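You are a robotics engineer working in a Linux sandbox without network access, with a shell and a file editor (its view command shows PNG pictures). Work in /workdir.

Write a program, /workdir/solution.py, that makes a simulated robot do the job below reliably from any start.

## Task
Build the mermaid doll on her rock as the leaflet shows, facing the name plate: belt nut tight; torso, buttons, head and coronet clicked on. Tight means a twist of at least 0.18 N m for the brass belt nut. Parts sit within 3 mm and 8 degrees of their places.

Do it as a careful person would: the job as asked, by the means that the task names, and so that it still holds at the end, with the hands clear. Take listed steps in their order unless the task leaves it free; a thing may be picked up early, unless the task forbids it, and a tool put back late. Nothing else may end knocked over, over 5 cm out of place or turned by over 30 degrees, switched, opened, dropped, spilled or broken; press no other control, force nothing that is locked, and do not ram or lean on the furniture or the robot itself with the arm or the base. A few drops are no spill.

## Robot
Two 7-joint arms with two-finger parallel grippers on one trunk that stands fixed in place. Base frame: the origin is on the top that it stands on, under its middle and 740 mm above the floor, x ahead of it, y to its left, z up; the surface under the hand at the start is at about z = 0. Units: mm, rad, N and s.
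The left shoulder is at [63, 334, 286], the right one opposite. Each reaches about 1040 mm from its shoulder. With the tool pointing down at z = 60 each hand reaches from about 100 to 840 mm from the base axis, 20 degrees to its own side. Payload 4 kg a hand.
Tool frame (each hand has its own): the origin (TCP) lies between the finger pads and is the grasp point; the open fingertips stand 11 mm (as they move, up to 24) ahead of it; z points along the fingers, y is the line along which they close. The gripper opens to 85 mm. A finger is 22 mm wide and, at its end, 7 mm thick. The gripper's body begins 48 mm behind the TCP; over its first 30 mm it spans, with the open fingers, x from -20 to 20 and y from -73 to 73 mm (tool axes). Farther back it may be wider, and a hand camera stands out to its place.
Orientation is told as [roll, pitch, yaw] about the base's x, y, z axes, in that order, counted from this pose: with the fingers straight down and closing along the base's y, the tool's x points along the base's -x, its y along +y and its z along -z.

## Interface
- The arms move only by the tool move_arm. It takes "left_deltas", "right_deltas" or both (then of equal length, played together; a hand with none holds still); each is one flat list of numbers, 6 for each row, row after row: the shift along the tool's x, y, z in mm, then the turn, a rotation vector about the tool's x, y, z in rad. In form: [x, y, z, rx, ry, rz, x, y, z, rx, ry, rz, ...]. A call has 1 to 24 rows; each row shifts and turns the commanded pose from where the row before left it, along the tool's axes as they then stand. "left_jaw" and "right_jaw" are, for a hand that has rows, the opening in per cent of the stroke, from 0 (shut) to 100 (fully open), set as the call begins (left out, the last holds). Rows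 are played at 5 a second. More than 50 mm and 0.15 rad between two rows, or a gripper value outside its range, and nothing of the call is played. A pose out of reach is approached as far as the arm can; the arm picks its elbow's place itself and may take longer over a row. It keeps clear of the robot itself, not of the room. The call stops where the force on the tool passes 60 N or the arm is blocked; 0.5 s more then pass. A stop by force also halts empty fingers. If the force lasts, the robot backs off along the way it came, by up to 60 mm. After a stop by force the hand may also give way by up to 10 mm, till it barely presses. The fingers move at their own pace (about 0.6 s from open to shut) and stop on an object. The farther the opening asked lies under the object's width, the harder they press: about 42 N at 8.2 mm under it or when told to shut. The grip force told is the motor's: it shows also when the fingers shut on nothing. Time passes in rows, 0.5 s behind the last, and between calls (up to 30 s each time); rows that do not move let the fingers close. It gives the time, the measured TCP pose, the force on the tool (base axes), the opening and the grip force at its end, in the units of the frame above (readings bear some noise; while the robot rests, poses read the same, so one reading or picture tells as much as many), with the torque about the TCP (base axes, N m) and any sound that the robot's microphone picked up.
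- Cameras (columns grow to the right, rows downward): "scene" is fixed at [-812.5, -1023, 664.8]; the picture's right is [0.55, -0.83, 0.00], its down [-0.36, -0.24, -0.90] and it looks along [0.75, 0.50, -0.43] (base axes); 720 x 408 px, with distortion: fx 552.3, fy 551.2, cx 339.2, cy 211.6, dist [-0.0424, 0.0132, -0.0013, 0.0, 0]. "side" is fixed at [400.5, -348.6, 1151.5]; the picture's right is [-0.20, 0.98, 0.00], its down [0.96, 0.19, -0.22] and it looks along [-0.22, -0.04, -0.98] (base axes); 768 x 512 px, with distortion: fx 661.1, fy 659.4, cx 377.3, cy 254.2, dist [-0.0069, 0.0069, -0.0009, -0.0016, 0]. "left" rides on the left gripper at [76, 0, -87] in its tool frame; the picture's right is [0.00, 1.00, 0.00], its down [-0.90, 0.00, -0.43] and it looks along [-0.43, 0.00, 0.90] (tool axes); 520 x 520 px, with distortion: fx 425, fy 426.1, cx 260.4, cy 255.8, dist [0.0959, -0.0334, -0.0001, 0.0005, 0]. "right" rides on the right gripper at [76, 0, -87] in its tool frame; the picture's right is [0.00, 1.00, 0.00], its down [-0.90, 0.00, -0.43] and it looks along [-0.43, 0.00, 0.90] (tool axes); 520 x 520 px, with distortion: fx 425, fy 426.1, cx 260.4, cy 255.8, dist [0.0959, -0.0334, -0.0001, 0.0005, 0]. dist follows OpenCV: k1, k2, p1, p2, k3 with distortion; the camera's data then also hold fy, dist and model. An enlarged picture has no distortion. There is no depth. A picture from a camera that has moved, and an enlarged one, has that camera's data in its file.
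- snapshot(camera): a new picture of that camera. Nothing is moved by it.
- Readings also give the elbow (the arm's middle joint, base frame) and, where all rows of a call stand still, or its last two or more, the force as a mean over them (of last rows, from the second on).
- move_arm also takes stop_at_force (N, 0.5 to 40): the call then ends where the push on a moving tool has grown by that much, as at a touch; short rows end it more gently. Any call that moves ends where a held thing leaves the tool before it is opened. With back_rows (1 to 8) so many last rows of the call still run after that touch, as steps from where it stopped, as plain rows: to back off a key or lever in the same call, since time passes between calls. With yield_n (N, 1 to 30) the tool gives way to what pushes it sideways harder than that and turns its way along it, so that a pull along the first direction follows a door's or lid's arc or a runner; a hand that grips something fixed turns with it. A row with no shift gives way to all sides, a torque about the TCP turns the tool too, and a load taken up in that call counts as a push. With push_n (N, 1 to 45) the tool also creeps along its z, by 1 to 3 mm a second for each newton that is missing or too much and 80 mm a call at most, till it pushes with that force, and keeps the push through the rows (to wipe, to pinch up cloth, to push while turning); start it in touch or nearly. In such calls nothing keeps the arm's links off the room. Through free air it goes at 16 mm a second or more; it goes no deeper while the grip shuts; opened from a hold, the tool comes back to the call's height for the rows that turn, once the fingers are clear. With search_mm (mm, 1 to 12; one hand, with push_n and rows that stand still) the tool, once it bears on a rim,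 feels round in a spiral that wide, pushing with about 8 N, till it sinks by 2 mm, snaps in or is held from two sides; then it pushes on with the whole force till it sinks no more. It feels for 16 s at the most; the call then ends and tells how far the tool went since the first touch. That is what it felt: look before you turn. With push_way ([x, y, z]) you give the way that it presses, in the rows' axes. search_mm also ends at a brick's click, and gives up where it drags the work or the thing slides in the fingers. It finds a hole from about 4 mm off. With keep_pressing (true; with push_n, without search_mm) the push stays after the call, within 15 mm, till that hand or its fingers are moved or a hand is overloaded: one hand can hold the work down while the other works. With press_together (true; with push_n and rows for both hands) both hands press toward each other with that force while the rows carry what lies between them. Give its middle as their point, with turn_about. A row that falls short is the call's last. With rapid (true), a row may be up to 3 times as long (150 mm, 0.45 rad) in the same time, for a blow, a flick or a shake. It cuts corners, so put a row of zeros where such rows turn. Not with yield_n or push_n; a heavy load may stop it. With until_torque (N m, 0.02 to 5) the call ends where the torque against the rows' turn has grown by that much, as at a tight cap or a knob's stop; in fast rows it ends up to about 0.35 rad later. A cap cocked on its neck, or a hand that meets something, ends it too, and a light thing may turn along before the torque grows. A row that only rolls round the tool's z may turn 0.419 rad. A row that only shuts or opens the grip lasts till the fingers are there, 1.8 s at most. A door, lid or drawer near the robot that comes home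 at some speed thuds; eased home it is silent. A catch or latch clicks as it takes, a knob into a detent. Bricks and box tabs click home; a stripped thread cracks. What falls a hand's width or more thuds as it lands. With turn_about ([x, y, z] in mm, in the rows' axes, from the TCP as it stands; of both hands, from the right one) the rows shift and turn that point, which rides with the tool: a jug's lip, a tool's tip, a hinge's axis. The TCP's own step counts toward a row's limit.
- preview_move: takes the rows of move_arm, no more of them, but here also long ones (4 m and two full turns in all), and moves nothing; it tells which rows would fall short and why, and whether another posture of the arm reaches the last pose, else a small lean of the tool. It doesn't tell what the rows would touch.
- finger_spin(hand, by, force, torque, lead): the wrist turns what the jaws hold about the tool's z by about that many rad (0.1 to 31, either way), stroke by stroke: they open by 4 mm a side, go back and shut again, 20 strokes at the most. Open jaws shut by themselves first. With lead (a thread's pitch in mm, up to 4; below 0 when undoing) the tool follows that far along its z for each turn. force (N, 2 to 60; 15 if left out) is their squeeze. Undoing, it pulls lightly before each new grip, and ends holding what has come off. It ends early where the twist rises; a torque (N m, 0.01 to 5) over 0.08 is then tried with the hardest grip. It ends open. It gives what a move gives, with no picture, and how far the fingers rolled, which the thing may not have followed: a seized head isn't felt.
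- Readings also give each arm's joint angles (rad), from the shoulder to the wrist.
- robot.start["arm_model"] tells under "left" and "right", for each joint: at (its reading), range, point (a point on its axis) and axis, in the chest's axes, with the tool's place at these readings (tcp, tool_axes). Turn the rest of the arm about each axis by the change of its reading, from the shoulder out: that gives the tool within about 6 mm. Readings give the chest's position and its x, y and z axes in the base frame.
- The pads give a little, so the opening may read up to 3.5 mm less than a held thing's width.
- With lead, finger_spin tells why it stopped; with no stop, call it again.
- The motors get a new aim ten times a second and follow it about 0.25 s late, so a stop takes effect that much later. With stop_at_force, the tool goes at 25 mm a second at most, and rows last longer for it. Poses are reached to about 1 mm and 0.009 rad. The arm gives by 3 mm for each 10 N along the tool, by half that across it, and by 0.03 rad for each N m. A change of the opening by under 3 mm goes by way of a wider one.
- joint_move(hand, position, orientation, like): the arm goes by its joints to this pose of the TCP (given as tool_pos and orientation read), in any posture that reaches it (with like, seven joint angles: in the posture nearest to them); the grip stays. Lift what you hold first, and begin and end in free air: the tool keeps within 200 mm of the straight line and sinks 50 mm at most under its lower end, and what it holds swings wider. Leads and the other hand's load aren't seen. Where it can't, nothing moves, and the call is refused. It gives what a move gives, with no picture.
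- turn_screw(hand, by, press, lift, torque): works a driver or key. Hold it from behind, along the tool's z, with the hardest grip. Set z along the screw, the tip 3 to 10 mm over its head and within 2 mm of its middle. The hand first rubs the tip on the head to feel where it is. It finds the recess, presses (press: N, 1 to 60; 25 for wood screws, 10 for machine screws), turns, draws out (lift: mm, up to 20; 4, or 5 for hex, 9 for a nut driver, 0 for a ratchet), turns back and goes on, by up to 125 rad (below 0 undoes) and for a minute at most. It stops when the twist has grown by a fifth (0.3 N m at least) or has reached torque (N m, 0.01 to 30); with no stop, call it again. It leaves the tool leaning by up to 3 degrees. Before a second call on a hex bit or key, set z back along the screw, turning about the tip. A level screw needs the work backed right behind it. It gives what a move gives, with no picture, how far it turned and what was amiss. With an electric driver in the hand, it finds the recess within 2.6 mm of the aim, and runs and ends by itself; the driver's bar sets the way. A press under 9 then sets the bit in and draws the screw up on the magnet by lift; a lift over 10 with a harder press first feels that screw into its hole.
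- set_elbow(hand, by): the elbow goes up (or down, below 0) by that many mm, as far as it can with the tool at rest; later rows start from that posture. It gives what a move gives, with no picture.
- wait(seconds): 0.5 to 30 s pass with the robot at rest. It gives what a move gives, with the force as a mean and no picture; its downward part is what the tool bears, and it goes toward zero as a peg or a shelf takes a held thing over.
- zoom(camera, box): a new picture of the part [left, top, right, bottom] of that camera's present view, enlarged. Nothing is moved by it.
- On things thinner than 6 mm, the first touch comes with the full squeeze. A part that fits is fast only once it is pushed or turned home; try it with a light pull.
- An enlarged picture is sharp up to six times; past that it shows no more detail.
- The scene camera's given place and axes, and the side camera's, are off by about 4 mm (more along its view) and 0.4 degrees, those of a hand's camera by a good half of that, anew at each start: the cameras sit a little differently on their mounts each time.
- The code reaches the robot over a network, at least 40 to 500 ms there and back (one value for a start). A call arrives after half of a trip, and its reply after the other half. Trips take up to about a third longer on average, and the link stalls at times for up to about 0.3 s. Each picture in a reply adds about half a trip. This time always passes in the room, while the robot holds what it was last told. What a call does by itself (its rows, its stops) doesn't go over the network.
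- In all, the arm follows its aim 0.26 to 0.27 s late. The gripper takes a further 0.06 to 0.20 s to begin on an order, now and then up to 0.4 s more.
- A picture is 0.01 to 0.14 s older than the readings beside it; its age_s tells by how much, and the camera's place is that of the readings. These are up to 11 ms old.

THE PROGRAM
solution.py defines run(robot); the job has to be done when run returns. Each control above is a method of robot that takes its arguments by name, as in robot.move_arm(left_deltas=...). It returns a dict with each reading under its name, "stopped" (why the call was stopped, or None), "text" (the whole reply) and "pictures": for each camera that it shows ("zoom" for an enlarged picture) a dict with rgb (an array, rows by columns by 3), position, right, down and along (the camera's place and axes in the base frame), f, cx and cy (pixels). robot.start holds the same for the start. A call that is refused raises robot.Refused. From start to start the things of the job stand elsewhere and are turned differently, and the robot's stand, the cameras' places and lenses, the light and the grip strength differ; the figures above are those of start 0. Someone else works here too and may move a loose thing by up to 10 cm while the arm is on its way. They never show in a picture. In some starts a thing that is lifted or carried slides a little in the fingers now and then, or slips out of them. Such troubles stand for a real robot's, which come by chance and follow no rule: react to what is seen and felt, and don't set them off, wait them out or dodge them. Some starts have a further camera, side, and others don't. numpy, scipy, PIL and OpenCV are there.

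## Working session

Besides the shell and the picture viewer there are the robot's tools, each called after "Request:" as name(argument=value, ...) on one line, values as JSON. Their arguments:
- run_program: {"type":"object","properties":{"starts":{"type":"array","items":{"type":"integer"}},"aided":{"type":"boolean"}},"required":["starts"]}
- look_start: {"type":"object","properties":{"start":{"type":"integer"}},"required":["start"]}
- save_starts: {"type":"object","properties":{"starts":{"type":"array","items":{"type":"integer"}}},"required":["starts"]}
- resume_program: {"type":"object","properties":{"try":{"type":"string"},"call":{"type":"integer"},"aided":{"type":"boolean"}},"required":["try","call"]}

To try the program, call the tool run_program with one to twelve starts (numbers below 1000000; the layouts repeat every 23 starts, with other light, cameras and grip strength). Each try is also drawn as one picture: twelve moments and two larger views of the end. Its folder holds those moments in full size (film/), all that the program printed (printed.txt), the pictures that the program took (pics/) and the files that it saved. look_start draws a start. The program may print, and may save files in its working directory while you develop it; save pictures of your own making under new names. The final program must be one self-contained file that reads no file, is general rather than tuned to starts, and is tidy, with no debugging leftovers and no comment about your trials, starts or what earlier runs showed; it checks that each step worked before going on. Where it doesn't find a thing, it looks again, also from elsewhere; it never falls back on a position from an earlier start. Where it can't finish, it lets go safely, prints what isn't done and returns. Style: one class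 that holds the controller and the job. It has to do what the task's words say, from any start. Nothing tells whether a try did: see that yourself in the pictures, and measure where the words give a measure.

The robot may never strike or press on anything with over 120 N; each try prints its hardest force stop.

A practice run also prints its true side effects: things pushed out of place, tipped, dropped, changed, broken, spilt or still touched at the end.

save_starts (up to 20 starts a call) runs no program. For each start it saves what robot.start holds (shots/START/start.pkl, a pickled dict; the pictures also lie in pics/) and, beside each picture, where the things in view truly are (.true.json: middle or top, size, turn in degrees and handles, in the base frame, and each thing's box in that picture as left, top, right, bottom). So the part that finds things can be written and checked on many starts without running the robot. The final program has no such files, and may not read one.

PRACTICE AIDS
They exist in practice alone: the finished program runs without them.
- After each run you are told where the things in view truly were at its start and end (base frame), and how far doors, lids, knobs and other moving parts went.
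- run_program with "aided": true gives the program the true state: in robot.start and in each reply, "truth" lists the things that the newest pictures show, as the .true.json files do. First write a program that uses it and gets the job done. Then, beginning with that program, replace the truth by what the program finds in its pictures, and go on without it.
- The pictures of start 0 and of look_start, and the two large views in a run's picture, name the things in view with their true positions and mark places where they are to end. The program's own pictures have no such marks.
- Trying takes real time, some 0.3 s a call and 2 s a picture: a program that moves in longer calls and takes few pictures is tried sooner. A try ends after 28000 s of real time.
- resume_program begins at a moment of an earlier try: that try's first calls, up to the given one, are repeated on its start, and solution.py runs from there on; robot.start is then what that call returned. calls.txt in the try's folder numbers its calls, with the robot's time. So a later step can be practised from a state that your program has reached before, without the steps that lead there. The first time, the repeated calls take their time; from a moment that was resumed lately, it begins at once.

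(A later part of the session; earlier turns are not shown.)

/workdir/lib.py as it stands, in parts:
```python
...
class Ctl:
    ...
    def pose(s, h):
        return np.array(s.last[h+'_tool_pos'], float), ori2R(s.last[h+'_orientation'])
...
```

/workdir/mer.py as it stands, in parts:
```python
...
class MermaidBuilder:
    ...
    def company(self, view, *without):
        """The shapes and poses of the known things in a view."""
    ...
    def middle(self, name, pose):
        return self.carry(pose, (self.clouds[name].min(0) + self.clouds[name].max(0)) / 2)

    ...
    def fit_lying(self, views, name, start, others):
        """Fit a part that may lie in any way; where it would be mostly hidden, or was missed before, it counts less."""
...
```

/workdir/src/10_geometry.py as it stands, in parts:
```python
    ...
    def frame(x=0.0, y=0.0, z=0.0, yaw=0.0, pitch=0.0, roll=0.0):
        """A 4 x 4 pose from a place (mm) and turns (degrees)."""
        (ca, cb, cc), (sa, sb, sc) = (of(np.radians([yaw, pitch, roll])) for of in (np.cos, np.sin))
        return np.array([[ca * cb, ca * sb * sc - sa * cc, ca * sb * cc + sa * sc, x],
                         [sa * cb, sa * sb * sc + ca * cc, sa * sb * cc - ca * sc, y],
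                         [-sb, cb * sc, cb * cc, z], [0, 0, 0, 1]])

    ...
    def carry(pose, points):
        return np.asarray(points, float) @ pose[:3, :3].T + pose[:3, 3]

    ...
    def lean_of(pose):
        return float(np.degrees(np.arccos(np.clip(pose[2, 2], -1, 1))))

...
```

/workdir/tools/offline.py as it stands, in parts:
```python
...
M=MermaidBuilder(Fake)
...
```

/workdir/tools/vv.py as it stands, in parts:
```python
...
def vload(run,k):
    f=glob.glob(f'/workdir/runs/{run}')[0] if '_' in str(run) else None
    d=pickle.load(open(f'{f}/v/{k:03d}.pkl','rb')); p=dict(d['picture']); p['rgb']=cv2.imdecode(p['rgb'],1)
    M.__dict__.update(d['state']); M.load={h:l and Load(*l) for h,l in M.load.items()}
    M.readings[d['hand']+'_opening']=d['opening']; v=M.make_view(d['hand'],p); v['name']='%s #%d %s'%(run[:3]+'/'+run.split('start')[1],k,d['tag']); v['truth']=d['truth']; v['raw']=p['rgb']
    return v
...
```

```bash
cd /workdir; for s in 16 230 232 233 238 241 243 244 249 250 251; do echo "--- $s"; sed -n '/== starfish/,/== seaweed/p' runs/027_start$s/log.txt | grep -E "grasp starfish|jaws -45|jaws 37|examine" | awk '/grasp/{printf "\n%s %s tilt %s:", $5,$7,$9} /examine/{k=$4} /jaws/{printf " %s w %s grip %s dz %s Fz %s %s %s", k,$6,$8,$10,$12,$13,$14} END{print ""}' | grep .; done
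```

```text
--- 16
right 25 tilt -12: #35 w 30.1 grip 36 dz 9.9 Fz 1.6 -1.7 12.2]
left 21 tilt 34: #40 w 39.3 grip 6 dz 1.3 Fz 0.2 3.8] 
right 30 tilt 12: #46 w 13.5 grip 36 dz 12.5 Fz 1. -0.2 13.8]
left 24 tilt 34: #51 w 37.4 grip 2 dz 1.2 Fz 0. 3.4] 
left 22 tilt 34: #57 w 38.4 grip 5 dz 1.3 Fz 0.5 -0.5 2.9]
right 22 tilt -38: #63 w 37.4 grip 0 dz 0.7 Fz -0.5 0.7] 
right 10 tilt -0:
right 49 tilt 12: #70 w 39.9 grip 41 dz 0.7 Fz 0.3 2.9] 
right 23 tilt 30: #76 w 40.0 grip 41 dz 0.7 Fz 0.5 2.6] 
right 9 tilt -0: #80 w 40.0 grip 40 dz 0.7 Fz 0.2 -0.4 2.2]
--- 230
left 17 tilt -12: #39 w 34.5 grip 28 dz 5.6 Fz 1.8 9.7] 
left 32 tilt -12:
left 21 tilt -12: #49 w 40.4 grip 29 dz 0.5 Fz 0. 0.4] 
--- 232
left 17 tilt -12: #39 w 39.7 grip 24 dz 0.7 Fz 0.2 2.9] 
left 19 tilt 12: #45 w 39.9 grip 25 dz 0.6 Fz 0. 3.6]  #51 w 37.5 grip 0 dz -1.2 Fz -0.1 0.1] 
--- 233
right 13 tilt 0: #35 w 40.2 grip 27 dz 0.7 Fz 0.9 3.4] 
--- 238
left 18 tilt -12: #39 w 40.0 grip 26 dz 0.4 Fz 0.9 -0.8 0.5]
--- 241
right 14 tilt -12: #35 w 40.0 grip 24 dz 0.8 Fz 0.3 2.3] 
--- 243
right 13 tilt -12: #35 w 40.0 grip 33 dz 1.0 Fz 0. 2.8] 
--- 244
right 14 tilt -12: #35 w 40.1 grip 31 dz 0.8 Fz -0.4 0.2] 
--- 249
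right 14 tilt -12: #35 w 39.8 grip 25 dz 0.5 Fz 1.5 -0.1 1.8]
--- 250
left 19 tilt -12: #39 w 33.2 grip 26 dz 6.7 Fz 2.4 8.8] 
left 20 tilt -12: #44 w 39.9 grip 25 dz 0.6 Fz 0.9 0. ]
--- 251
right 15 tilt -0: #35 w 40.1 grip 31 dz 0.6 Fz -0.2 2.6] 
```

```bash
cd /workdir; sed -n '/== urchin/,$p' runs/027_start239/log.txt | cut -c1-200 | head -42; tail -5 runs/027_start239/calls.txt | cut -c1-400; echo; sed -n '/== necklace/,$p' runs/027_start233/log.txt | cut -c1-170 | head -24
```

```text
[49 115s] == urchin real 190 cpu 29
[49 115s]  grasp urchin left cost 8 tilt -0 w 30 lean 0
[53 130s]  jaws 42: w 42.4 grip 0 dz -0.2 [-0.3  0.  -0.2]
[56 140s]  examine #25 l urchin 0.62 [569.1 393.3  -0. ] -0 d [-0.1  0.3  0.  -0.  -0.  -0. ]
[58 143s]  examine #26 l urchin 0.02 [568.4 392.2  -0. ] -0 d [-0.7 -1.  -0.  -0.   0.   0. ]
[58 143s] Setback: the urchin is not where it was.
[59 145s]  jaws 51: w 51.4 grip 0 dz -0.4 [-0.5  0.6  0.2]
[60 148s] == urchin real 223 cpu 30
[60 148s]  search ('urchin',)
[66 170s]  LYING #27-29 urchin [643.1 335.    9.5] lean 169 [55.7 57.8 58.1 59.  55.1 56.1] cpu 6 [([644.0, 334.0, 10.0], -106.0, [30.0, 30.0, 19.0])]
[66 170s]  SLIDE urchin False
[66 170s]  grasp urchin left cost 37 tilt 47 w 30 lean 169
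[68 176s]  jaws 42: w 42.2 grip 0 dz -1.1 [-0.5 -0.4 -0.6]
[69 179s]  NOT UPRIGHT left [-0.8  0.9 -0.7  1.9 -1.   0.3 -1. ] [-0.4  0.8 -0.   1.9 -1.5  0.7 -0.7]
[70 179s]  examine #30 l urchin 0.43 [643.5 336.2  18.9] -176 d [ 1.5 -1.2  0.   1.   1.9  0.6]
[72 182s]  examine #31 l urchin 0.51 [643.  336.1  19.1] -146 d [ 0.5 -0.   0.2 -1.7  3.8  2.2]
[74 186s]  jaws -55: w 29.7 grip 34 dz -0.4 [-0.3 -0.5 -0.3]
[75 186s]  load #32 0.64/0.65 [-0.8 -0.1 -0.1 -0.6 -0.8  5.4] w 29.7 to seat 
[77 191s]  SET_DOWN urchin
[78 191s]  load #33 0.55/0.66 [ 0.2 -0.2  0.6 -0.  -4.8  0.1] w 29.7 to seat [405.5 298.   64.4]
[84 214s]  jaws 38: w 37.5 grip 0 dz 0.9 [ 0.1  0.5 -0.1]
[85 217s]  set [  -8.7 -177.7   12.2] lean 70 False
[85 217s]  search ('urchin',)
[87 220s]  jaws 85: w 84.9 grip 0 dz 0.8 [0.8 0.9 1. ]
[101 256s]  LYING #34-38 urchin [   2.9 -177.7    9.7] lean 176 [56.3 57.3 58.  55.  53.  56.7] cpu 9 [([3.0, -178.0, 10.0], -99.0, [30.0, 30.0, 19.0])]
[101 256s]  SLIDE urchin False
[101 256s]  grasp urchin left cost 31 tilt 47 w 30 lean 176
[106 278s]  jaws 42: w 41.7 grip 0 dz -0.4 [-0.1  0.2  1.2]
[109 292s]    ['travel'] move_arm  {'left hand out of reach, approached as far as the arm can': "row 7 (row 7: the arm would meet the robot's body; short by 16.0 mm and 0.122 rad)"} F [-0.2 -0.2  0.1]
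[111 298s]  NOT UPRIGHT left [ 1.8  1.3 -0.6  0.8  0.9  2.   0.4] [ 2.   1.2 -0.   0.8  0.5  1.8  0.6]
[112 298s]  examine #39 l urchin 0.38 [   3.  -179.4   19.4] 38 d [ 0.5  1.7  0.2  0.9  3.  -4.3]
[114 301s]  examine #40 l urchin 0.28 [   3.5 -179.    19.4] 156 d [ 0.7 -0.1  0.  -1.5  0.   3.8]
[116 306s]  jaws -55: w 29.4 grip 34 dz 0.8 [0.3 0.3 0.4]
[117 306s]  load #41 0.63/0.62 [-0.5 -0.   0.   0.2  0.2 -2.7] w 29.4 to seat 
[119 310s]  SET_DOWN urchin
[120 310s]  load #42 0.43/0.51 [ 1.5  0.2 -1.1  0.1 -4.  -0.1] w 29.4 to seat [-235.6 -216.7   65. ]
[121 315s]    ['travel'] move_arm  {'left hand out of reach, approached as far as the arm can': "row 2 (row 2: the arm would meet the robot's body; short by 27.0 mm and 0.0 rad)"} F [0.2 0.7 0.5] w 29
[121 315s] Setback: the left arm finds no way there.
[121 315s] == urchin real 469 cpu 57
[121 315s]  SET_DOWN urchin
[122 315s]  load #43 0.40/0.40 [ 0.1  0.   0.   0.   0.  -0. ] w 29.4 to seat [-237.8 -218.3  102.6]
[123 318s]    ['travel'] move_arm  {'left hand out of reach, approached as far as the arm can': "row 1 (row 1: the arm would meet the robot's body; short by 38.0 mm and 0.0 rad)"} F [0.7 0.3 0.6] w 29
143 350.1 s move_arm
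144 350.3 s zoom
145 354.1 s move_arm
146 354.4 s zoom
147 356.8 s move_arm

[492 1344s] == necklace real 2201 cpu 118
[492 1344s]  grasp necklace left cost 24 tilt 12 w 27 lean 0
[494 1351s]  jaws 39: w 38.6 grip 0 dz -1.4 [-0.2  0.6  0.6]
[497 1360s]  examine #175 l necklace 0.74 [100.2 -78.4   8. ] -125 d [0.7 0.3 0.  0.  0.  0.2]
[499 1365s]  examine #176 l necklace 0.00 [101.2 -77.9   8. ] -125 d [-1.   0.5 -0.   0.   0.   0.3]
[499 1365s] Setback: the necklace is not where it was.
[500 1368s]  jaws 48: w 47.7 grip 0 dz -2.4 [-0.4  0.5 -0.6]
[501 1372s] == necklace real 2225 cpu 119
[501 1372s]  search ('tray',)
[504 1374s]  examine #178 l tray 0.33 [160.3 -85.4   0. ] 145 d [ 2.8  1.1  0.   0.  -0.   0.8]
[505 1374s]  examine #179 l tray 0.31 [ 139.5 -115.     0. ] 145 d [ 2.8  2.7  0.  -0.  -0.   0.8]
[505 1374s]  recognise tray False [30.8 30.8 18.   1.2 18.6  0.6]
[509 1390s]  recognise tray False [30.8 30.8 18.   1.2 18.6  0.6]
[513 1400s]  examine #182 l tray 0.34 [174.2 -82.8  -0. ] -35 d [-3.8  1.4 -0.  -0.   0.   0.8]
[514 1400s]  examine #183 l tray 0.33 [ 152.6 -113.3   -0. ] -35 d [ 0.2 -6.3 -0.  -0.  -0.   0.8]
[515 1400s]  examine #184 l tray 0.33 [ 138.8 -115.1    0. ] 145 d [-0.4  6.3  0.   0.   0.   0.8]
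[515 1400s]  recognise tray False [33.2  5.1 19.1  2.4 19.7  1.2]
[518 1416s]  recognise tray False [33.2  5.1 19.1  2.4 19.7  1.2]
[520 1420s]  recognise tray False [33.2  5.1 19.1  2.4 19.7  1.2]
[522 1424s]  recognise tray False [33.2  5.1 19.1  2.4 19.7  1.2]
[526 1431s]  examine #189 l tray 0.34 [173.7 -83.1   0. ] -35 d [ 1.4  1.1  0.   0.  -0.   0.8]
[527 1431s]  examine #190 l tray 0.34 [159.7 -84.9  -0. ] 145 d [-1.5 -1.  -0.  -0.   0.   0.8]
[528 1431s]  examine #191 l tray 0.34 [ 152.3 -113.4   -0. ] -35 d [-2.5 -4.1 -0.  -0.  -0.   0.9]
[528 1431s]  recognise tray True [33.8 34.8 20.7  0.7 20.8  1.4]
```

```bash
cd /workdir; W=150 ./ld 027_start230 '== frill' | grep -v "lower [0-9]" | head -48; sed -n '/== frill/,$p' runs/027_start230/log.txt | grep -E "lower left" | awk '{printf "%s ",$5}'
```

```text
[383 799s] == frill
[383 799s] grasp frill right cost 9 tilt -0 w 56 lean 0
[396 826s] ['travel'] row 5: the held thing left the tool {'heard': 'thud'} F [-0.3 -0.1 0.6] w 0.2 z 204.4
[396 826s] Setback: a move was stopped: stopped in row 5: the held thing left the tool; the commanded pose is now the measured one.
[397 828s] == frill
[404 836s] LYING #127-131 frill [ 375.3 -236.1 5. ] lean 0 [71.2 67. 63.9 71.5 71.4 72. ] cpu 6 [([375, -237, 5], -24, [57, 57, 10]
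[404 836s] grasp frill right cost 9 tilt -0 w 56 lean 0
[493 961s] Setback: the frill does not go down on its peg.
[494 964s] == frill
[651 1170s] Setback: the frill does not go down on its peg.
[652 1174s] == frill
[652 1174s] SET_DOWN frill
[657 1187s] set [ 363. -257.1 0 ] lean 0 True
[657 1187s] Setback: the frill can't be fitted with this grip.
[658 1188s] == frill
[658 1188s] grasp frill right cost 12 tilt -0 w 56 lean 0
[703 1257s] INSPECT #232 frill 0.78 height 3.7 lean 0.4 turn 0 xy [ 0.1 -0.3]
[703 1257s] PUSH_DOWN frill
[703 1257s] poke right tilt 12
[705 1268s] ['push_down'] row 19: FORCE F [-0.2 0.4 1. ] w 12.9 z 171.6
[710 1272s] INSPECT #234 frill 0.75 height 3.1 lean 0.7 turn 0 xy [ 0.4 -0.2]
[710 1272s] PUSH_DOWN frill
[710 1272s] poke right tilt 12
[712 1281s] ['push_down'] row 19: FORCE F [0.6 0.3 0.8] w 13.1 z 171.6
[717 1284s] INSPECT #236 frill 0.75 height 2.9 lean 0.7 turn 0 xy [ 0.4 -0.1]
[717 1284s] PUSH_DOWN frill
[717 1284s] poke right tilt 12
[719 1294s] ['push_down'] row 18: FORCE F [1.1 1.3 0 ] w 12.6 z 171.6
[724 1297s] INSPECT #238 frill 0.75 height 3.1 lean 0.6 turn 0 xy [ 0.3 -0.2]
[724 1297s] PUSH_DOWN frill
[724 1297s] poke right tilt 12
[726 1306s] ['push_down'] row 19: FORCE F [-0.3 -0.9 1.8] w 12.8 z 171.6
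[731 1310s] INSPECT #240 frill 0.76 height 3.3 lean 0.6 turn 0 xy [ 0.3 -0.1]
[731 1310s] PUSH_DOWN frill
[731 1310s] poke right tilt 12
[733 1320s] ['push_down'] row 19: FORCE F [ 0 -0.5 0.6] w 13.7 z 171.6
[738 1323s] INSPECT #242 frill 0.75 height 3.1 lean 0.6 turn 0 xy [ 0.3 -0.1]
[738 1323s] PUSH_DOWN frill
[738 1323s] poke right tilt 12
[740 1333s] ['push_down'] row 19: FORCE F [0.1 0.1 1.3] w 13 z 171.7
[742 1335s] Setback: the frill does not sit right.
[743 1336s] == frill
[746 1337s] INSPECT #244 frill 0.76 height 3.3 lean 0.6 turn 0 xy [ 0.3 -0.1]
[746 1337s] PUSH_DOWN frill
[746 1337s] poke right tilt 12
[748 1346s] ['push_down'] row 19: FORCE F [0.3 0.3 0.7] w 13 z 171.7
[753 1350s] INSPECT #246 frill 0.76 height 3.2 lean 0.6 turn 0 xy [ 0.3 -0.2]
[753 1350s] PUSH_DOWN frill
14.8 15.4 14.8 14.5 14.5 14.5 14.5 14.7 14.8 14.7 14.6 14.2 14.1 14.8 14.5 13.2 14.3 6.0 6.0 6.9 6.1 6.2 8.0 6.0 37.5 37.4 37.2 35.7 37.2 14.5 14.4 14.4 14.3 13.7 14.5 5.7 5.7 5.7 5.8 5.9 5.8 6.0 5.8 5.5 5.7 5.9 5.9 5.8 37.6 37.6 37.3 37.2 37.6 37.5 37.8 37.7 37.9 37.7 37.6 37.4 37.3 37.3 37.3 37.3 26.0 14.1 14.4 5.5 5.6 5.6 5.6 5.7 39.5 16.4 16.4 16.3 15.9 7.6 7.3 0.1 
```

```bash
cd /workdir; python3 tools/vv.py 5 320 027_start230 n 123 125 130 131 133 234 027_start239 25 28 29 37 027_start233 176 177 178 181 182
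```

```text
(no output)
```

View /tmp/g.png

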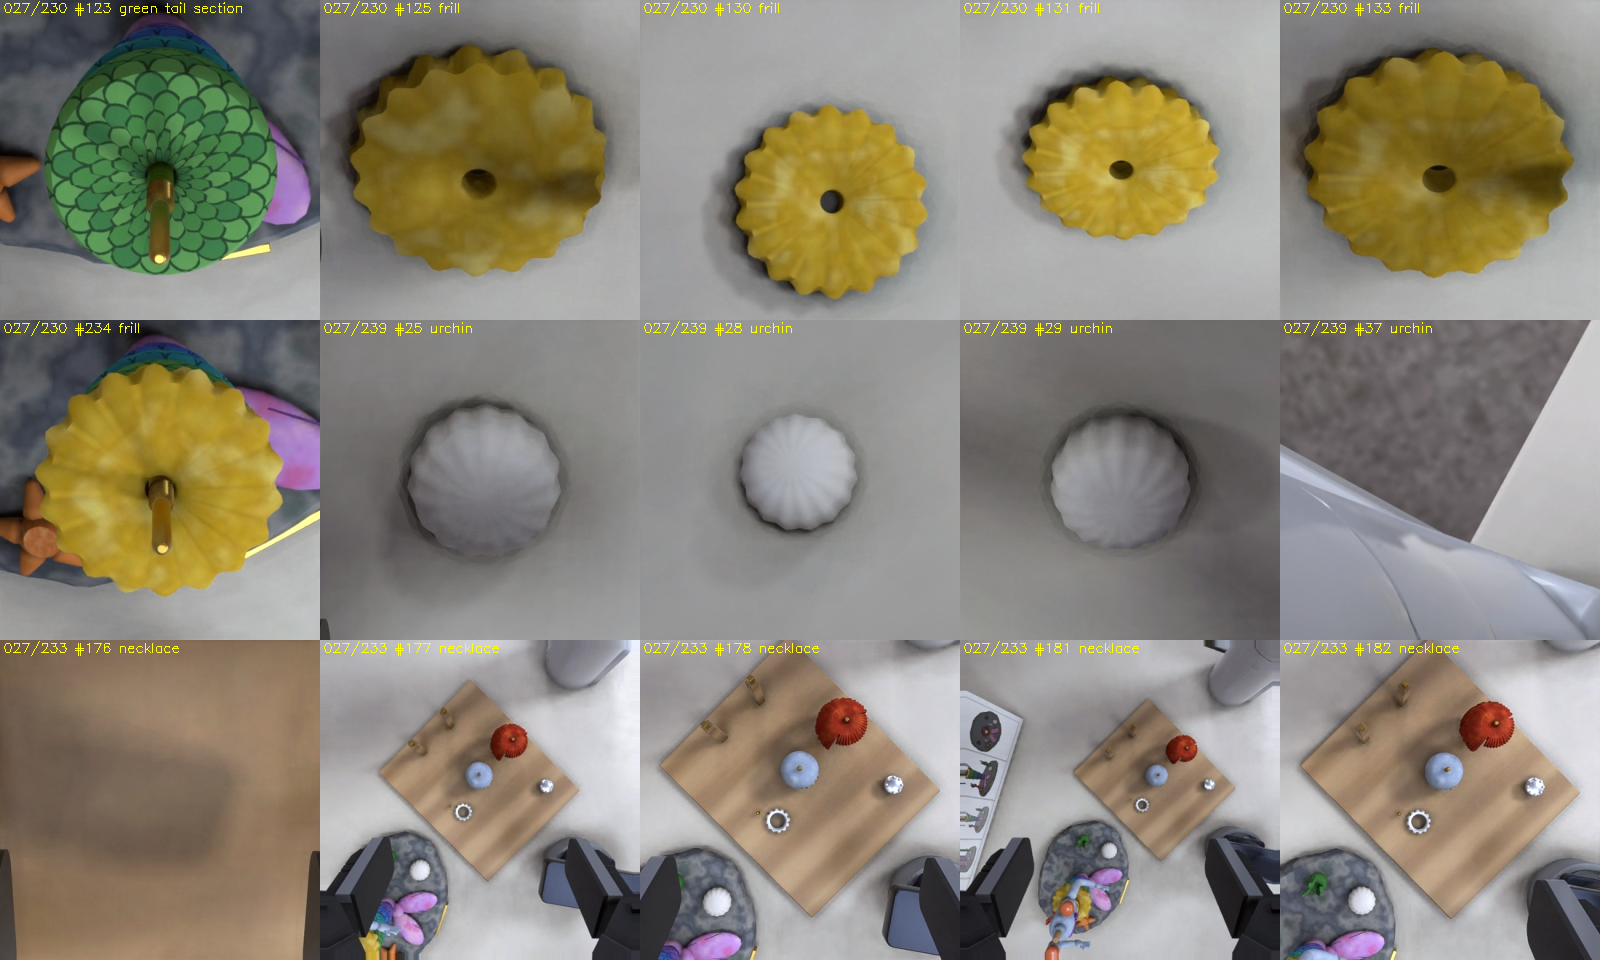

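```bash
cd /workdir; cat > tools/flipcheck.py <<'E'
from vv import *
np.set_printoptions(precision=1,suppress=True)
def test(run,a,b,name,at):
    top=vload(run,a); side=vload(run,b); others=M.company(side,name)
    H=M.clouds[name][:,2].max()
    for flip in (0,1):
        P=M.frame(*at,0)@(M.frame(z=H,roll=180) if flip else np.eye(4))
        m=M.fit_lying([top,side],name,P,others); low=M.carry(m.pose,M.clouds[name])[:,2].min()
        f=M.fit([top,side],M.shapes[name],P,(3,3,0,0,0,0),3,others); z=M.fit([top,side],M.shapes[name],P,(3,3,4,0,0,0),3,others)
        print(run,name,'flip',flip,'free %.2f lean %.0f low %.1f mid dz %.1f | flat %.2f | level %.2f dz %.1f'%(m.score,M.lean_of(m.pose),low,M.middle(name,m.pose)[2]-H/2,f.score,z.score,z.pose[2,3]-P[2,3]))
test('027_start230',130,131,'frill',(375.3,-236.1))
test('027_start239',28,29,'urchin',(643.1,335))
test('027_start243',122,123,'nut',(463.5,386))
E
python3 tools/flipcheck.py; grep -h "LYING" runs/02[567]*/log.txt | grep -v starfish | cut -c1-150; grep -h -A12 "grasp nut" runs/027*/log.txt | grep "lower left" | awk '{printf "%s ",$5}'; echo; grep -h "INSPECT.*frill" runs/027*/log.txt | awk '{printf "%s ",$8}' | cut -c1-30;  grep -h "INSPECT.*frill" runs/027*/log.txt | tail -9 | awk '{printf "%s ",$8}'
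python3 - <<'E'
import cv2,numpy as np
a=cv2.imread('/workdir/start0/pics/000_scene.png'); cv2.imwrite('/tmp/s.png',cv2.resize(a,None,fx=1.6,fy=1.6))
E
```

```text
027_start230 frill flip 0 free 0.70 lean 2 low 1.2 mid dz 2.0 | flat 0.66 | level 0.70 dz 1.9
027_start230 frill flip 1 free 0.69 lean 180 low -1.7 mid dz -1.5 | flat 0.67 | level 0.70 dz -1.6
027_start239 urchin flip 0 free 0.60 lean 6 low -0.6 mid dz 0.3 | flat 0.58 | level 0.59 dz 0.9
027_start239 urchin flip 1 free 0.60 lean 171 low -0.9 mid dz -0.4 | flat 0.56 | level 0.57 dz -1.1
027_start243 nut flip 0 free 0.66 lean 4 low -0.9 mid dz 0.0 | flat 0.65 | level 0.65 dz -0.1
027_start243 nut flip 1 free 0.65 lean 176 low -2.3 mid dz -1.3 | flat 0.59 | level 0.62 dz -1.0
[98 239s]  LYING #43-47 right arm none [10.8  9.4 12.6 13.1 11.9  9.7] cpu 50 [([267.0, 138.0, 180.0], -99.0, [32.0, 52.0, 65.0])]
[111 382s]  LYING #48-53 right arm none [12.5 14.6 10.6  8.9  9.9 11.2] cpu 55 [([267.0, 138.0, 180.0], -99.0, [32.0, 52.0, 65.0])]
[134 342s]  LYING #49-52 right button [291.2  69.7  36.6] lean 90 [25.1 24.1 26.1 25.3 26.3 25.5] cpu 7 []
[156 413s]  LYING #54-57 right button [319.4  60.7  36.7] lean 93 [29.  27.6 28.1 14.8 25.  24.4] cpu 8 []
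[186 494s]  LYING #62-65 right button [272.1 288.5   5.2] lean 0 [75.1 48.7 37.  28.1 33.9 21.1] cpu 6 []
[231 619s]  LYING #73-75 left button [253.5  19.3  33.1] lean 0 [80.4 53.7 40.6 29.  53.  20.5] cpu 5 []
[272 712s]  LYING #83-87 necklace [233.9 -30.    4.1] lean 172 [37.1 31.5 24.5 20.5 23.2 21.9] cpu 11 [([233.0, -29.0, 8.0], -104.0, [27.0, 27.0, 7.0]
[302 790s]  LYING #91-95 head [262.8 -33.8  29.9] lean 16 [38.6 21.6 21.  15.1 20.8 15.6] cpu 24 []
[312 829s]  LYING #97-101 head [261.3 -34.7  27.1] lean 65 [20.9 17.  21.2 15.2 28.  21.4] cpu 26 []
[155 430s]  LYING #56-60 wig [288.9 -28.2  29.6] lean 126 [47.8 35.1 40.7 39.9 33.2 40.3] cpu 27 [([289.0, -27.0, 33.0], 161.0, [54.0, 50.0, 60.0])]
[180 510s]  LYING #65-69 wig [ 332.4 -334.9   23.8] lean 91 [34.8 33.7 37.7 33.5 27.2 30. ] cpu 25 [([333.0, -332.0, 24.0], 148.0, [54.0, 50.0, 60.0])
[237 629s]  LYING #89-90 coronet none [ 0.   9.  18.5 19.9 13.6 11.9] cpu 6 []
[247 667s]  LYING #91-95 coronet [305.3 197.8   7.1] lean 0 [30.9 24.8 31.  28.9 23.4 26.1] cpu 12 []
[144 357s]  LYING #48-51 nut [350.2 272.    6. ] lean 0 [35.  35.4 34.9 27.7 28.6 28.9] cpu 10 [([350.0, 271.0, 6.0], 175.0, [28.0, 28.0, 12.0])]
[186 484s]  LYING #59-63 torso [295.6 -33.4  39.8] lean 0 [30.8 30.4 19.2 26.6 12.7 12. ] cpu 44 []
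[260 645s]  LYING #87-92 left arm [397.6 -87.2  20.1] lean 97 [52.6 36.5 66.4 66.5 28.5 26.1] cpu 40 [([398.0, -87.0, 20.0], -151.0, [32.0, 52.0, 65.0
[163 368s]  LYING #64-68 left arm none [13.4  7.7 17.6  8.2 17.5 10.5] cpu 54 [([186.0, -496.0, 180.0], -99.0, [32.0, 52.0, 65.0])]
[173 482s]  LYING #69-73 left arm [ 187.9 -383.    13.8] lean 65 [29.7 11.4 30.9  9.9 28.5  7.8] cpu 40 [([186.0, -496.0, 180.0], -99.0, [32.0, 52.0, 
[116 357s]  LYING #40-44 seaweed [269.9 274.2   8.4] lean 96 [42.8 23.5 29.1 25.4 39.4 21. ] cpu 66 [([270.0, 275.0, 9.0], -172.0, [23.0, 21.0, 70.0])
[162 542s]  LYING #58-62 coral [379.3 311.7   7.6] lean 94 [85.  63.1 39.7 22.  39.2 39.3] cpu 80 [([380.0, 312.0, 8.0], 80.0, [24.0, 23.0, 62.0])]
[253 743s]  LYING #85-89 urchin [477.9  74.   12.9] lean 10 [70.  70.  60.7 59.2 37.4 20.7] cpu 8 [([479.0, 74.0, 12.0], -112.0, [30.0, 30.0, 19.0])]
[283 835s]  LYING #93-97 fin [182.1 158.6  18.3] lean 154 [15.6 12.6 12.8 13.4 30.4 28. ] cpu 29 [([182.0, 158.0, 19.0], -105.0, [82.0, 83.0, 12.0])]
[312 899s]  LYING #96-100 urchin [ 473.2 -168.7    8.5] lean 176 [58.  57.5 56.5 42.6 46.1 41.2] cpu 7 [([473.0, -168.0, 10.0], -152.0, [30.0, 30.0, 1
[327 944s]  LYING #103-105 urchin [ 474.1 -168.4    5.5] lean 173 [56.9 55.5 29.  32.6 30.5 30.4] cpu 5 [([473.0, -168.0, 10.0], -152.0, [30.0, 30.0, 
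[354 1016s]  LYING #110-113 urchin [  18.2 -153.9   12.6] lean 102 [29.1 24.8 15.  23.7 15.2 23. ] cpu 7 [([18.0, -154.0, 15.0], 96.0, [30.0, 30.0, 19
[384 1112s]  LYING #118-120 urchin [  67.4 -159.9    9.5] lean 0 [50.6 34.4 41.  23.1 40.4 22.7] cpu 6 [([68.0, -159.0, 10.0], -34.0, [30.0, 30.0, 19.
[397 1136s]  LYING #123-127 urchin [  67.6 -160.3    9.5] lean 0 [43.1 25.9 41.5 24.9 10.8 24.1] cpu 7 [([68.0, -159.0, 10.0], -34.0, [30.0, 30.0, 19.
[410 1159s]  LYING #130-134 urchin [  67.7 -160.     9.5] lean 0 [52.9 36.9 43.2 26.3 41.7 24.6] cpu 7 [([68.0, -159.0, 10.0], -34.0, [30.0, 30.0, 19.
[424 1185s]  LYING #137-140 urchin [  67.6 -160.4    9.5] lean 0 [42.3 27.2 41.9 25.3  3.9  9.5] cpu 6 [([68.0, -159.0, 10.0], -34.0, [30.0, 30.0, 19.
[489 1340s]  LYING #156-160 fin [ 223.1 -292.1    5.7] lean 178 [12.1 11.1 13.1 10.4 14.6 14.8] cpu 23 [([223.0, -292.0, 6.0], 164.0, [82.0, 83.0, 12.
[514 1419s]  LYING #165-169 fin [ -48.9 -859.7    4.4] lean 179 [ 9.1  9.1 11.   9.1 12.8 11.8] cpu 28 [([-49.0, -859.0, 6.0], -79.0, [82.0, 83.0, 12.
[115 316s]  LYING #40-42 purple tail section [232.7 221.   14.1] lean 74 [28.1 28.  29.5 26.1 26.3 16.1] cpu 10 [([234.0, 221.0, 15.0], -158.0, [33.0,
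[183 480s]  LYING #59-61 blue tail section [397.1 220.2  10.3] lean 179 [29.8 27.3 31.4 28.   6.7  5.9] cpu 6 [([399.0, 220.0, 12.0], 48.0, [42.0, 42.
[223 569s]  LYING #75-78 teal tail section [356.7 219.3   9.9] lean 176 [29.  28.9  6.   5.8  6.1  5.6] cpu 7 [([358.0, 220.0, 12.0], 24.0, [50.0, 50.
[262 654s]  LYING #92-96 green tail section [300.8 136.1  40. ] lean 0 [22.8 17.3  8.6  9.3  7.3  8.1] cpu 7 [([302.0, 137.0, 40.0], -109.0, [54.0, 54
[290 713s]  LYING #106-106 green tail section none [77.5 77.7 56.8  5.4  5.4  4.3] cpu 2 [([278.0, 101.0, 64.0], -99.0, [54.0, 54.0, 24.0])]
[295 727s]  LYING #107-109 green tail section [276.7  95.   58.5] lean 62 [20.5 25.9 35.5 34.9 16.6 24.4] cpu 5 [([278.0, 101.0, 64.0], -99.0, [54.0, 
[312 778s]  LYING #112-114 green tail section none [20.3 27.1 25.1 30.   8.2  8. ] cpu 7 [([278.0, 101.0, 64.0], -99.0, [54.0, 54.0, 24.0])]
[323 825s]  LYING #115-118 green tail section [275.5  96.3  63.6] lean 80 [16.3 21.   7.3 23.9  7.  14. ] cpu 9 [([278.0, 101.0, 64.0], -99.0, [54.0, 
[337 865s]  LYING #121-123 green tail section [278.7 103.1  65.9] lean 61 [21.7 23.1 20.9 34.7  6.4  5.3] cpu 7 [([278.0, 101.0, 64.0], -99.0, [54.0, 
[348 894s]  LYING #126-126 green tail section none [ 6.4  5.3 38.3 39.  38.2 30.1] cpu 3 [([278.0, 101.0, 64.0], -99.0, [54.0, 54.0, 24.0])]
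[351 902s]  LYING #127-127 green tail section none [ 6.4  5.3 38.3 39.  38.2 30.1] cpu 3 [([278.0, 101.0, 64.0], -99.0, [54.0, 54.0, 24.0])]
[358 926s]  LYING #128-130 green tail section [278.4 102.8  66.1] lean 63 [21.5 21.3  8.1  7.9  6.5  6.5] cpu 7 [([278.0, 101.0, 64.0], -99.0, [54.0, 
[370 958s]  LYING #133-133 green tail section none [ 6.5 38.3 39.4 38.8 14.8 30.2] cpu 3 [([278.0, 101.0, 64.0], -99.0, [54.0, 54.0, 24.0])]
[373 967s]  LYING #134-134 green tail section none [ 6.5 38.3 39.4 38.8 14.8 30.2] cpu 3 [([278.0, 101.0, 64.0], -99.0, [54.0, 54.0, 24.0])]
[376 978s]  LYING #135-135 green tail section none [ 6.5 38.3 39.4 38.8 14.8 30.2] cpu 4 [([278.0, 101.0, 64.0], -99.0, [54.0, 54.0, 24.0])]
[379 990s]  LYING #136-136 green tail section none [ 6.5 38.3 39.4 38.8 14.8 30.2] cpu 4 [([278.0, 101.0, 64.0], -99.0, [54.0, 54.0, 24.0])]
[381 997s]  LYING #137-137 green tail section none [ 6.5 38.3 39.4 38.8 14.8 30.2] cpu 4 [([278.0, 101.0, 64.0], -99.0, [54.0, 54.0, 24.0])]
[388 1018s]  LYING #138-141 green tail section [278.3  97.6  62.7] lean 67 [25.2 26.1 35.6 37.9 22.3 24.7] cpu 7 [([278.0, 101.0, 64.0], -99.0, [54.0,
[422 1106s]  LYING #147-151 frill [461.9 303.4   5. ] lean 0 [14.4 12.7 13.2 16.6 11.3 10.6] cpu 6 [([463.0, 303.0, 5.0], -107.0, [57.0, 57.0, 10.0])]
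[453 1161s]  LYING #161-165 frill none [11.6 26.7 14.6 18.8  8.3 10.4] cpu 7 [([279.0, 101.0, 81.0], -100.0, [57.0, 57.0, 10.0])]
[463 1188s]  LYING #166-170 frill none [ 8.7  8.6  9.6 10.   6.2  5.7] cpu 8 [([279.0, 101.0, 81.0], -100.0, [57.0, 57.0, 10.0])]
[470 1205s]  LYING #171-175 frill none [27.6 23.8 14.9 17.5  4.7  6.2] cpu 9 [([279.0, 101.0, 81.0], -100.0, [57.0, 57.0, 10.0])]
[474 1216s]  LYING #176-176 frill none [27.6 23.8 14.9 17.5  4.7  6.2] cpu 3 [([279.0, 101.0, 81.0], -100.0, [57.0, 57.0, 10.0])]
[476 1221s]  LYING #177-177 frill none [27.6 23.8 14.9 17.5  4.7  6.2] cpu 3 [([279.0, 101.0, 81.0], -100.0, [57.0, 57.0, 10.0])]
[484 1246s]  LYING #178-182 frill [283.2 103.3  62.1] lean 71 [24.3 28.7 38.2 39.3 13.5 16.4] cpu 8 [([279.0, 101.0, 81.0], -100.0, [57.0, 57.0, 10.0]
[501 1293s]  LYING #184-188 frill none [18.5 20.9 18.7 22.5  9.6 11.6] cpu 8 [([279.0, 101.0, 81.0], -100.0, [57.0, 57.0, 10.0])]
[513 1341s]  LYING #189-193 frill [276.2  77.6  35.2] lean 20 [27.2 28.6 15.2 15.3  8.2  8.2] cpu 7 [([279.0, 101.0, 81.0], -100.0, [57.0, 57.0, 10.0]
[450 1138s]  LYING #137-139 teal tail section [351.6 417.9  12. ] lean 0 [44.2 56.5 82.  82.3 84.5 83.8] cpu 6 [([351.0, 418.0, 12.0], -112.0, [50.0, 
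[404 836s]  LYING #127-131 frill [ 375.3 -236.1    5. ] lean 0 [71.2 67.  63.9 71.5 71.4 72. ] cpu 6 [([375.0, -237.0, 5.0], -24.0, [57.0, 57.0, 10.0]
[66 170s]  LYING #27-29 urchin [643.1 335.    9.5] lean 169 [55.7 57.8 58.1 59.  55.1 56.1] cpu 6 [([644.0, 334.0, 10.0], -106.0, [30.0, 30.0, 19.0])]
[101 256s]  LYING #34-38 urchin [   2.9 -177.7    9.7] lean 176 [56.3 57.3 58.  55.  53.  56.7] cpu 9 [([3.0, -178.0, 10.0], -99.0, [30.0, 30.0, 19.0]
[347 770s]  LYING #121-123 nut [463.5 386.    6. ] lean 0 [56.7 44.2 46.4 49.4 61.9 62.7] cpu 9 [([462.0, 386.0, 6.0], -133.0, [28.0, 28.0, 12.0])]
[256 612s]  LYING #85-87 blue tail section [446. 204.  12.] lean 0 [87.5 84.4 85.5 73.5 70.3 84.7] cpu 7 [([446.0, 204.0, 12.0], -97.0, [42.0, 42.0, 2
5.9 5.9 5.8 5.8 -0.6 5.8 5.9 5.7 5.6 
1.2 3.7 3.1 2.9 3.1 3.3 3.1 3.
3.5 -0.1 1.0 0.7 1.0 0.5 0.0 -0.0 -0.3 
```

View /tmp/s.png

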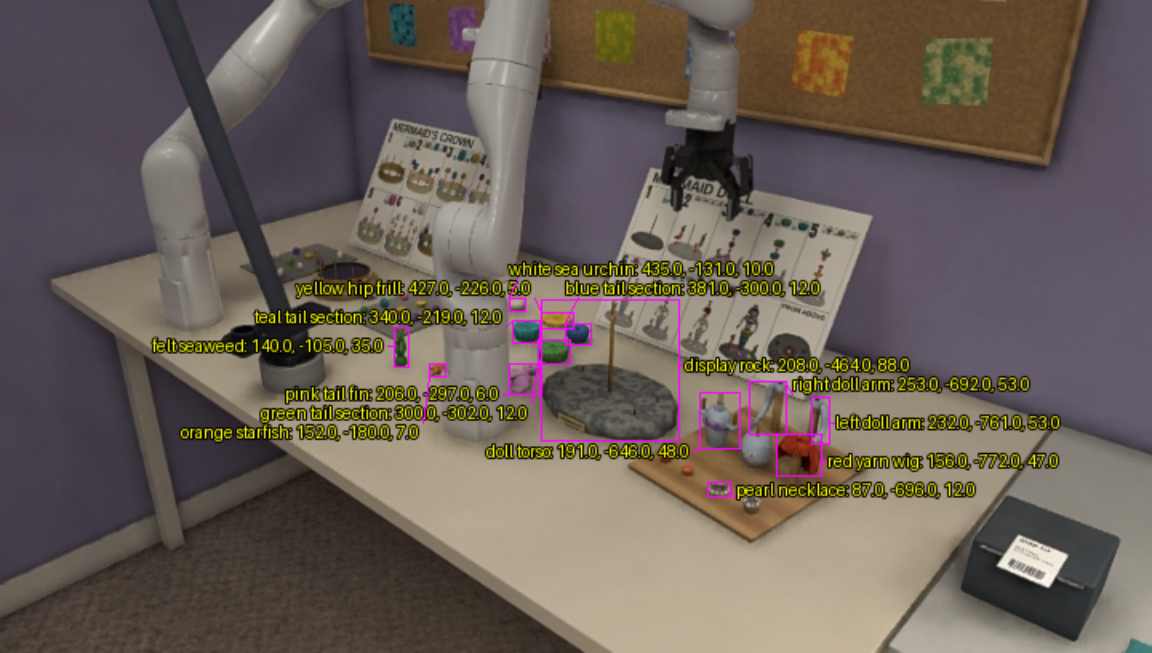

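```bash
cd /workdir; ls; wc -l src/*.py
```

```text
__pycache__
build.py
dev.py
grid.py
lc
ld
lg
lib.py
mer.py
pics
runs
shots
solution.py
src
src_ctx5
src_ctx8
src_ctx9
start0
tools
    24 src/00_head.py
     9 src/01_robot.py
    15 src/02_colours.py
    65 src/03_shapes.py
    62 src/04_parts.py
    38 src/05_class.py
   119 src/10_geometry.py
   205 src/20_fit.py
   107 src/25_look.py
    97 src/30_room.py
   207 src/40_moves.py
   251 src/50_plan.py
   256 src/60_find.py
   483 src/70_job.py
  1938 total
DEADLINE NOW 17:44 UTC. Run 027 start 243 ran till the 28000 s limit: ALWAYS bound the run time
```

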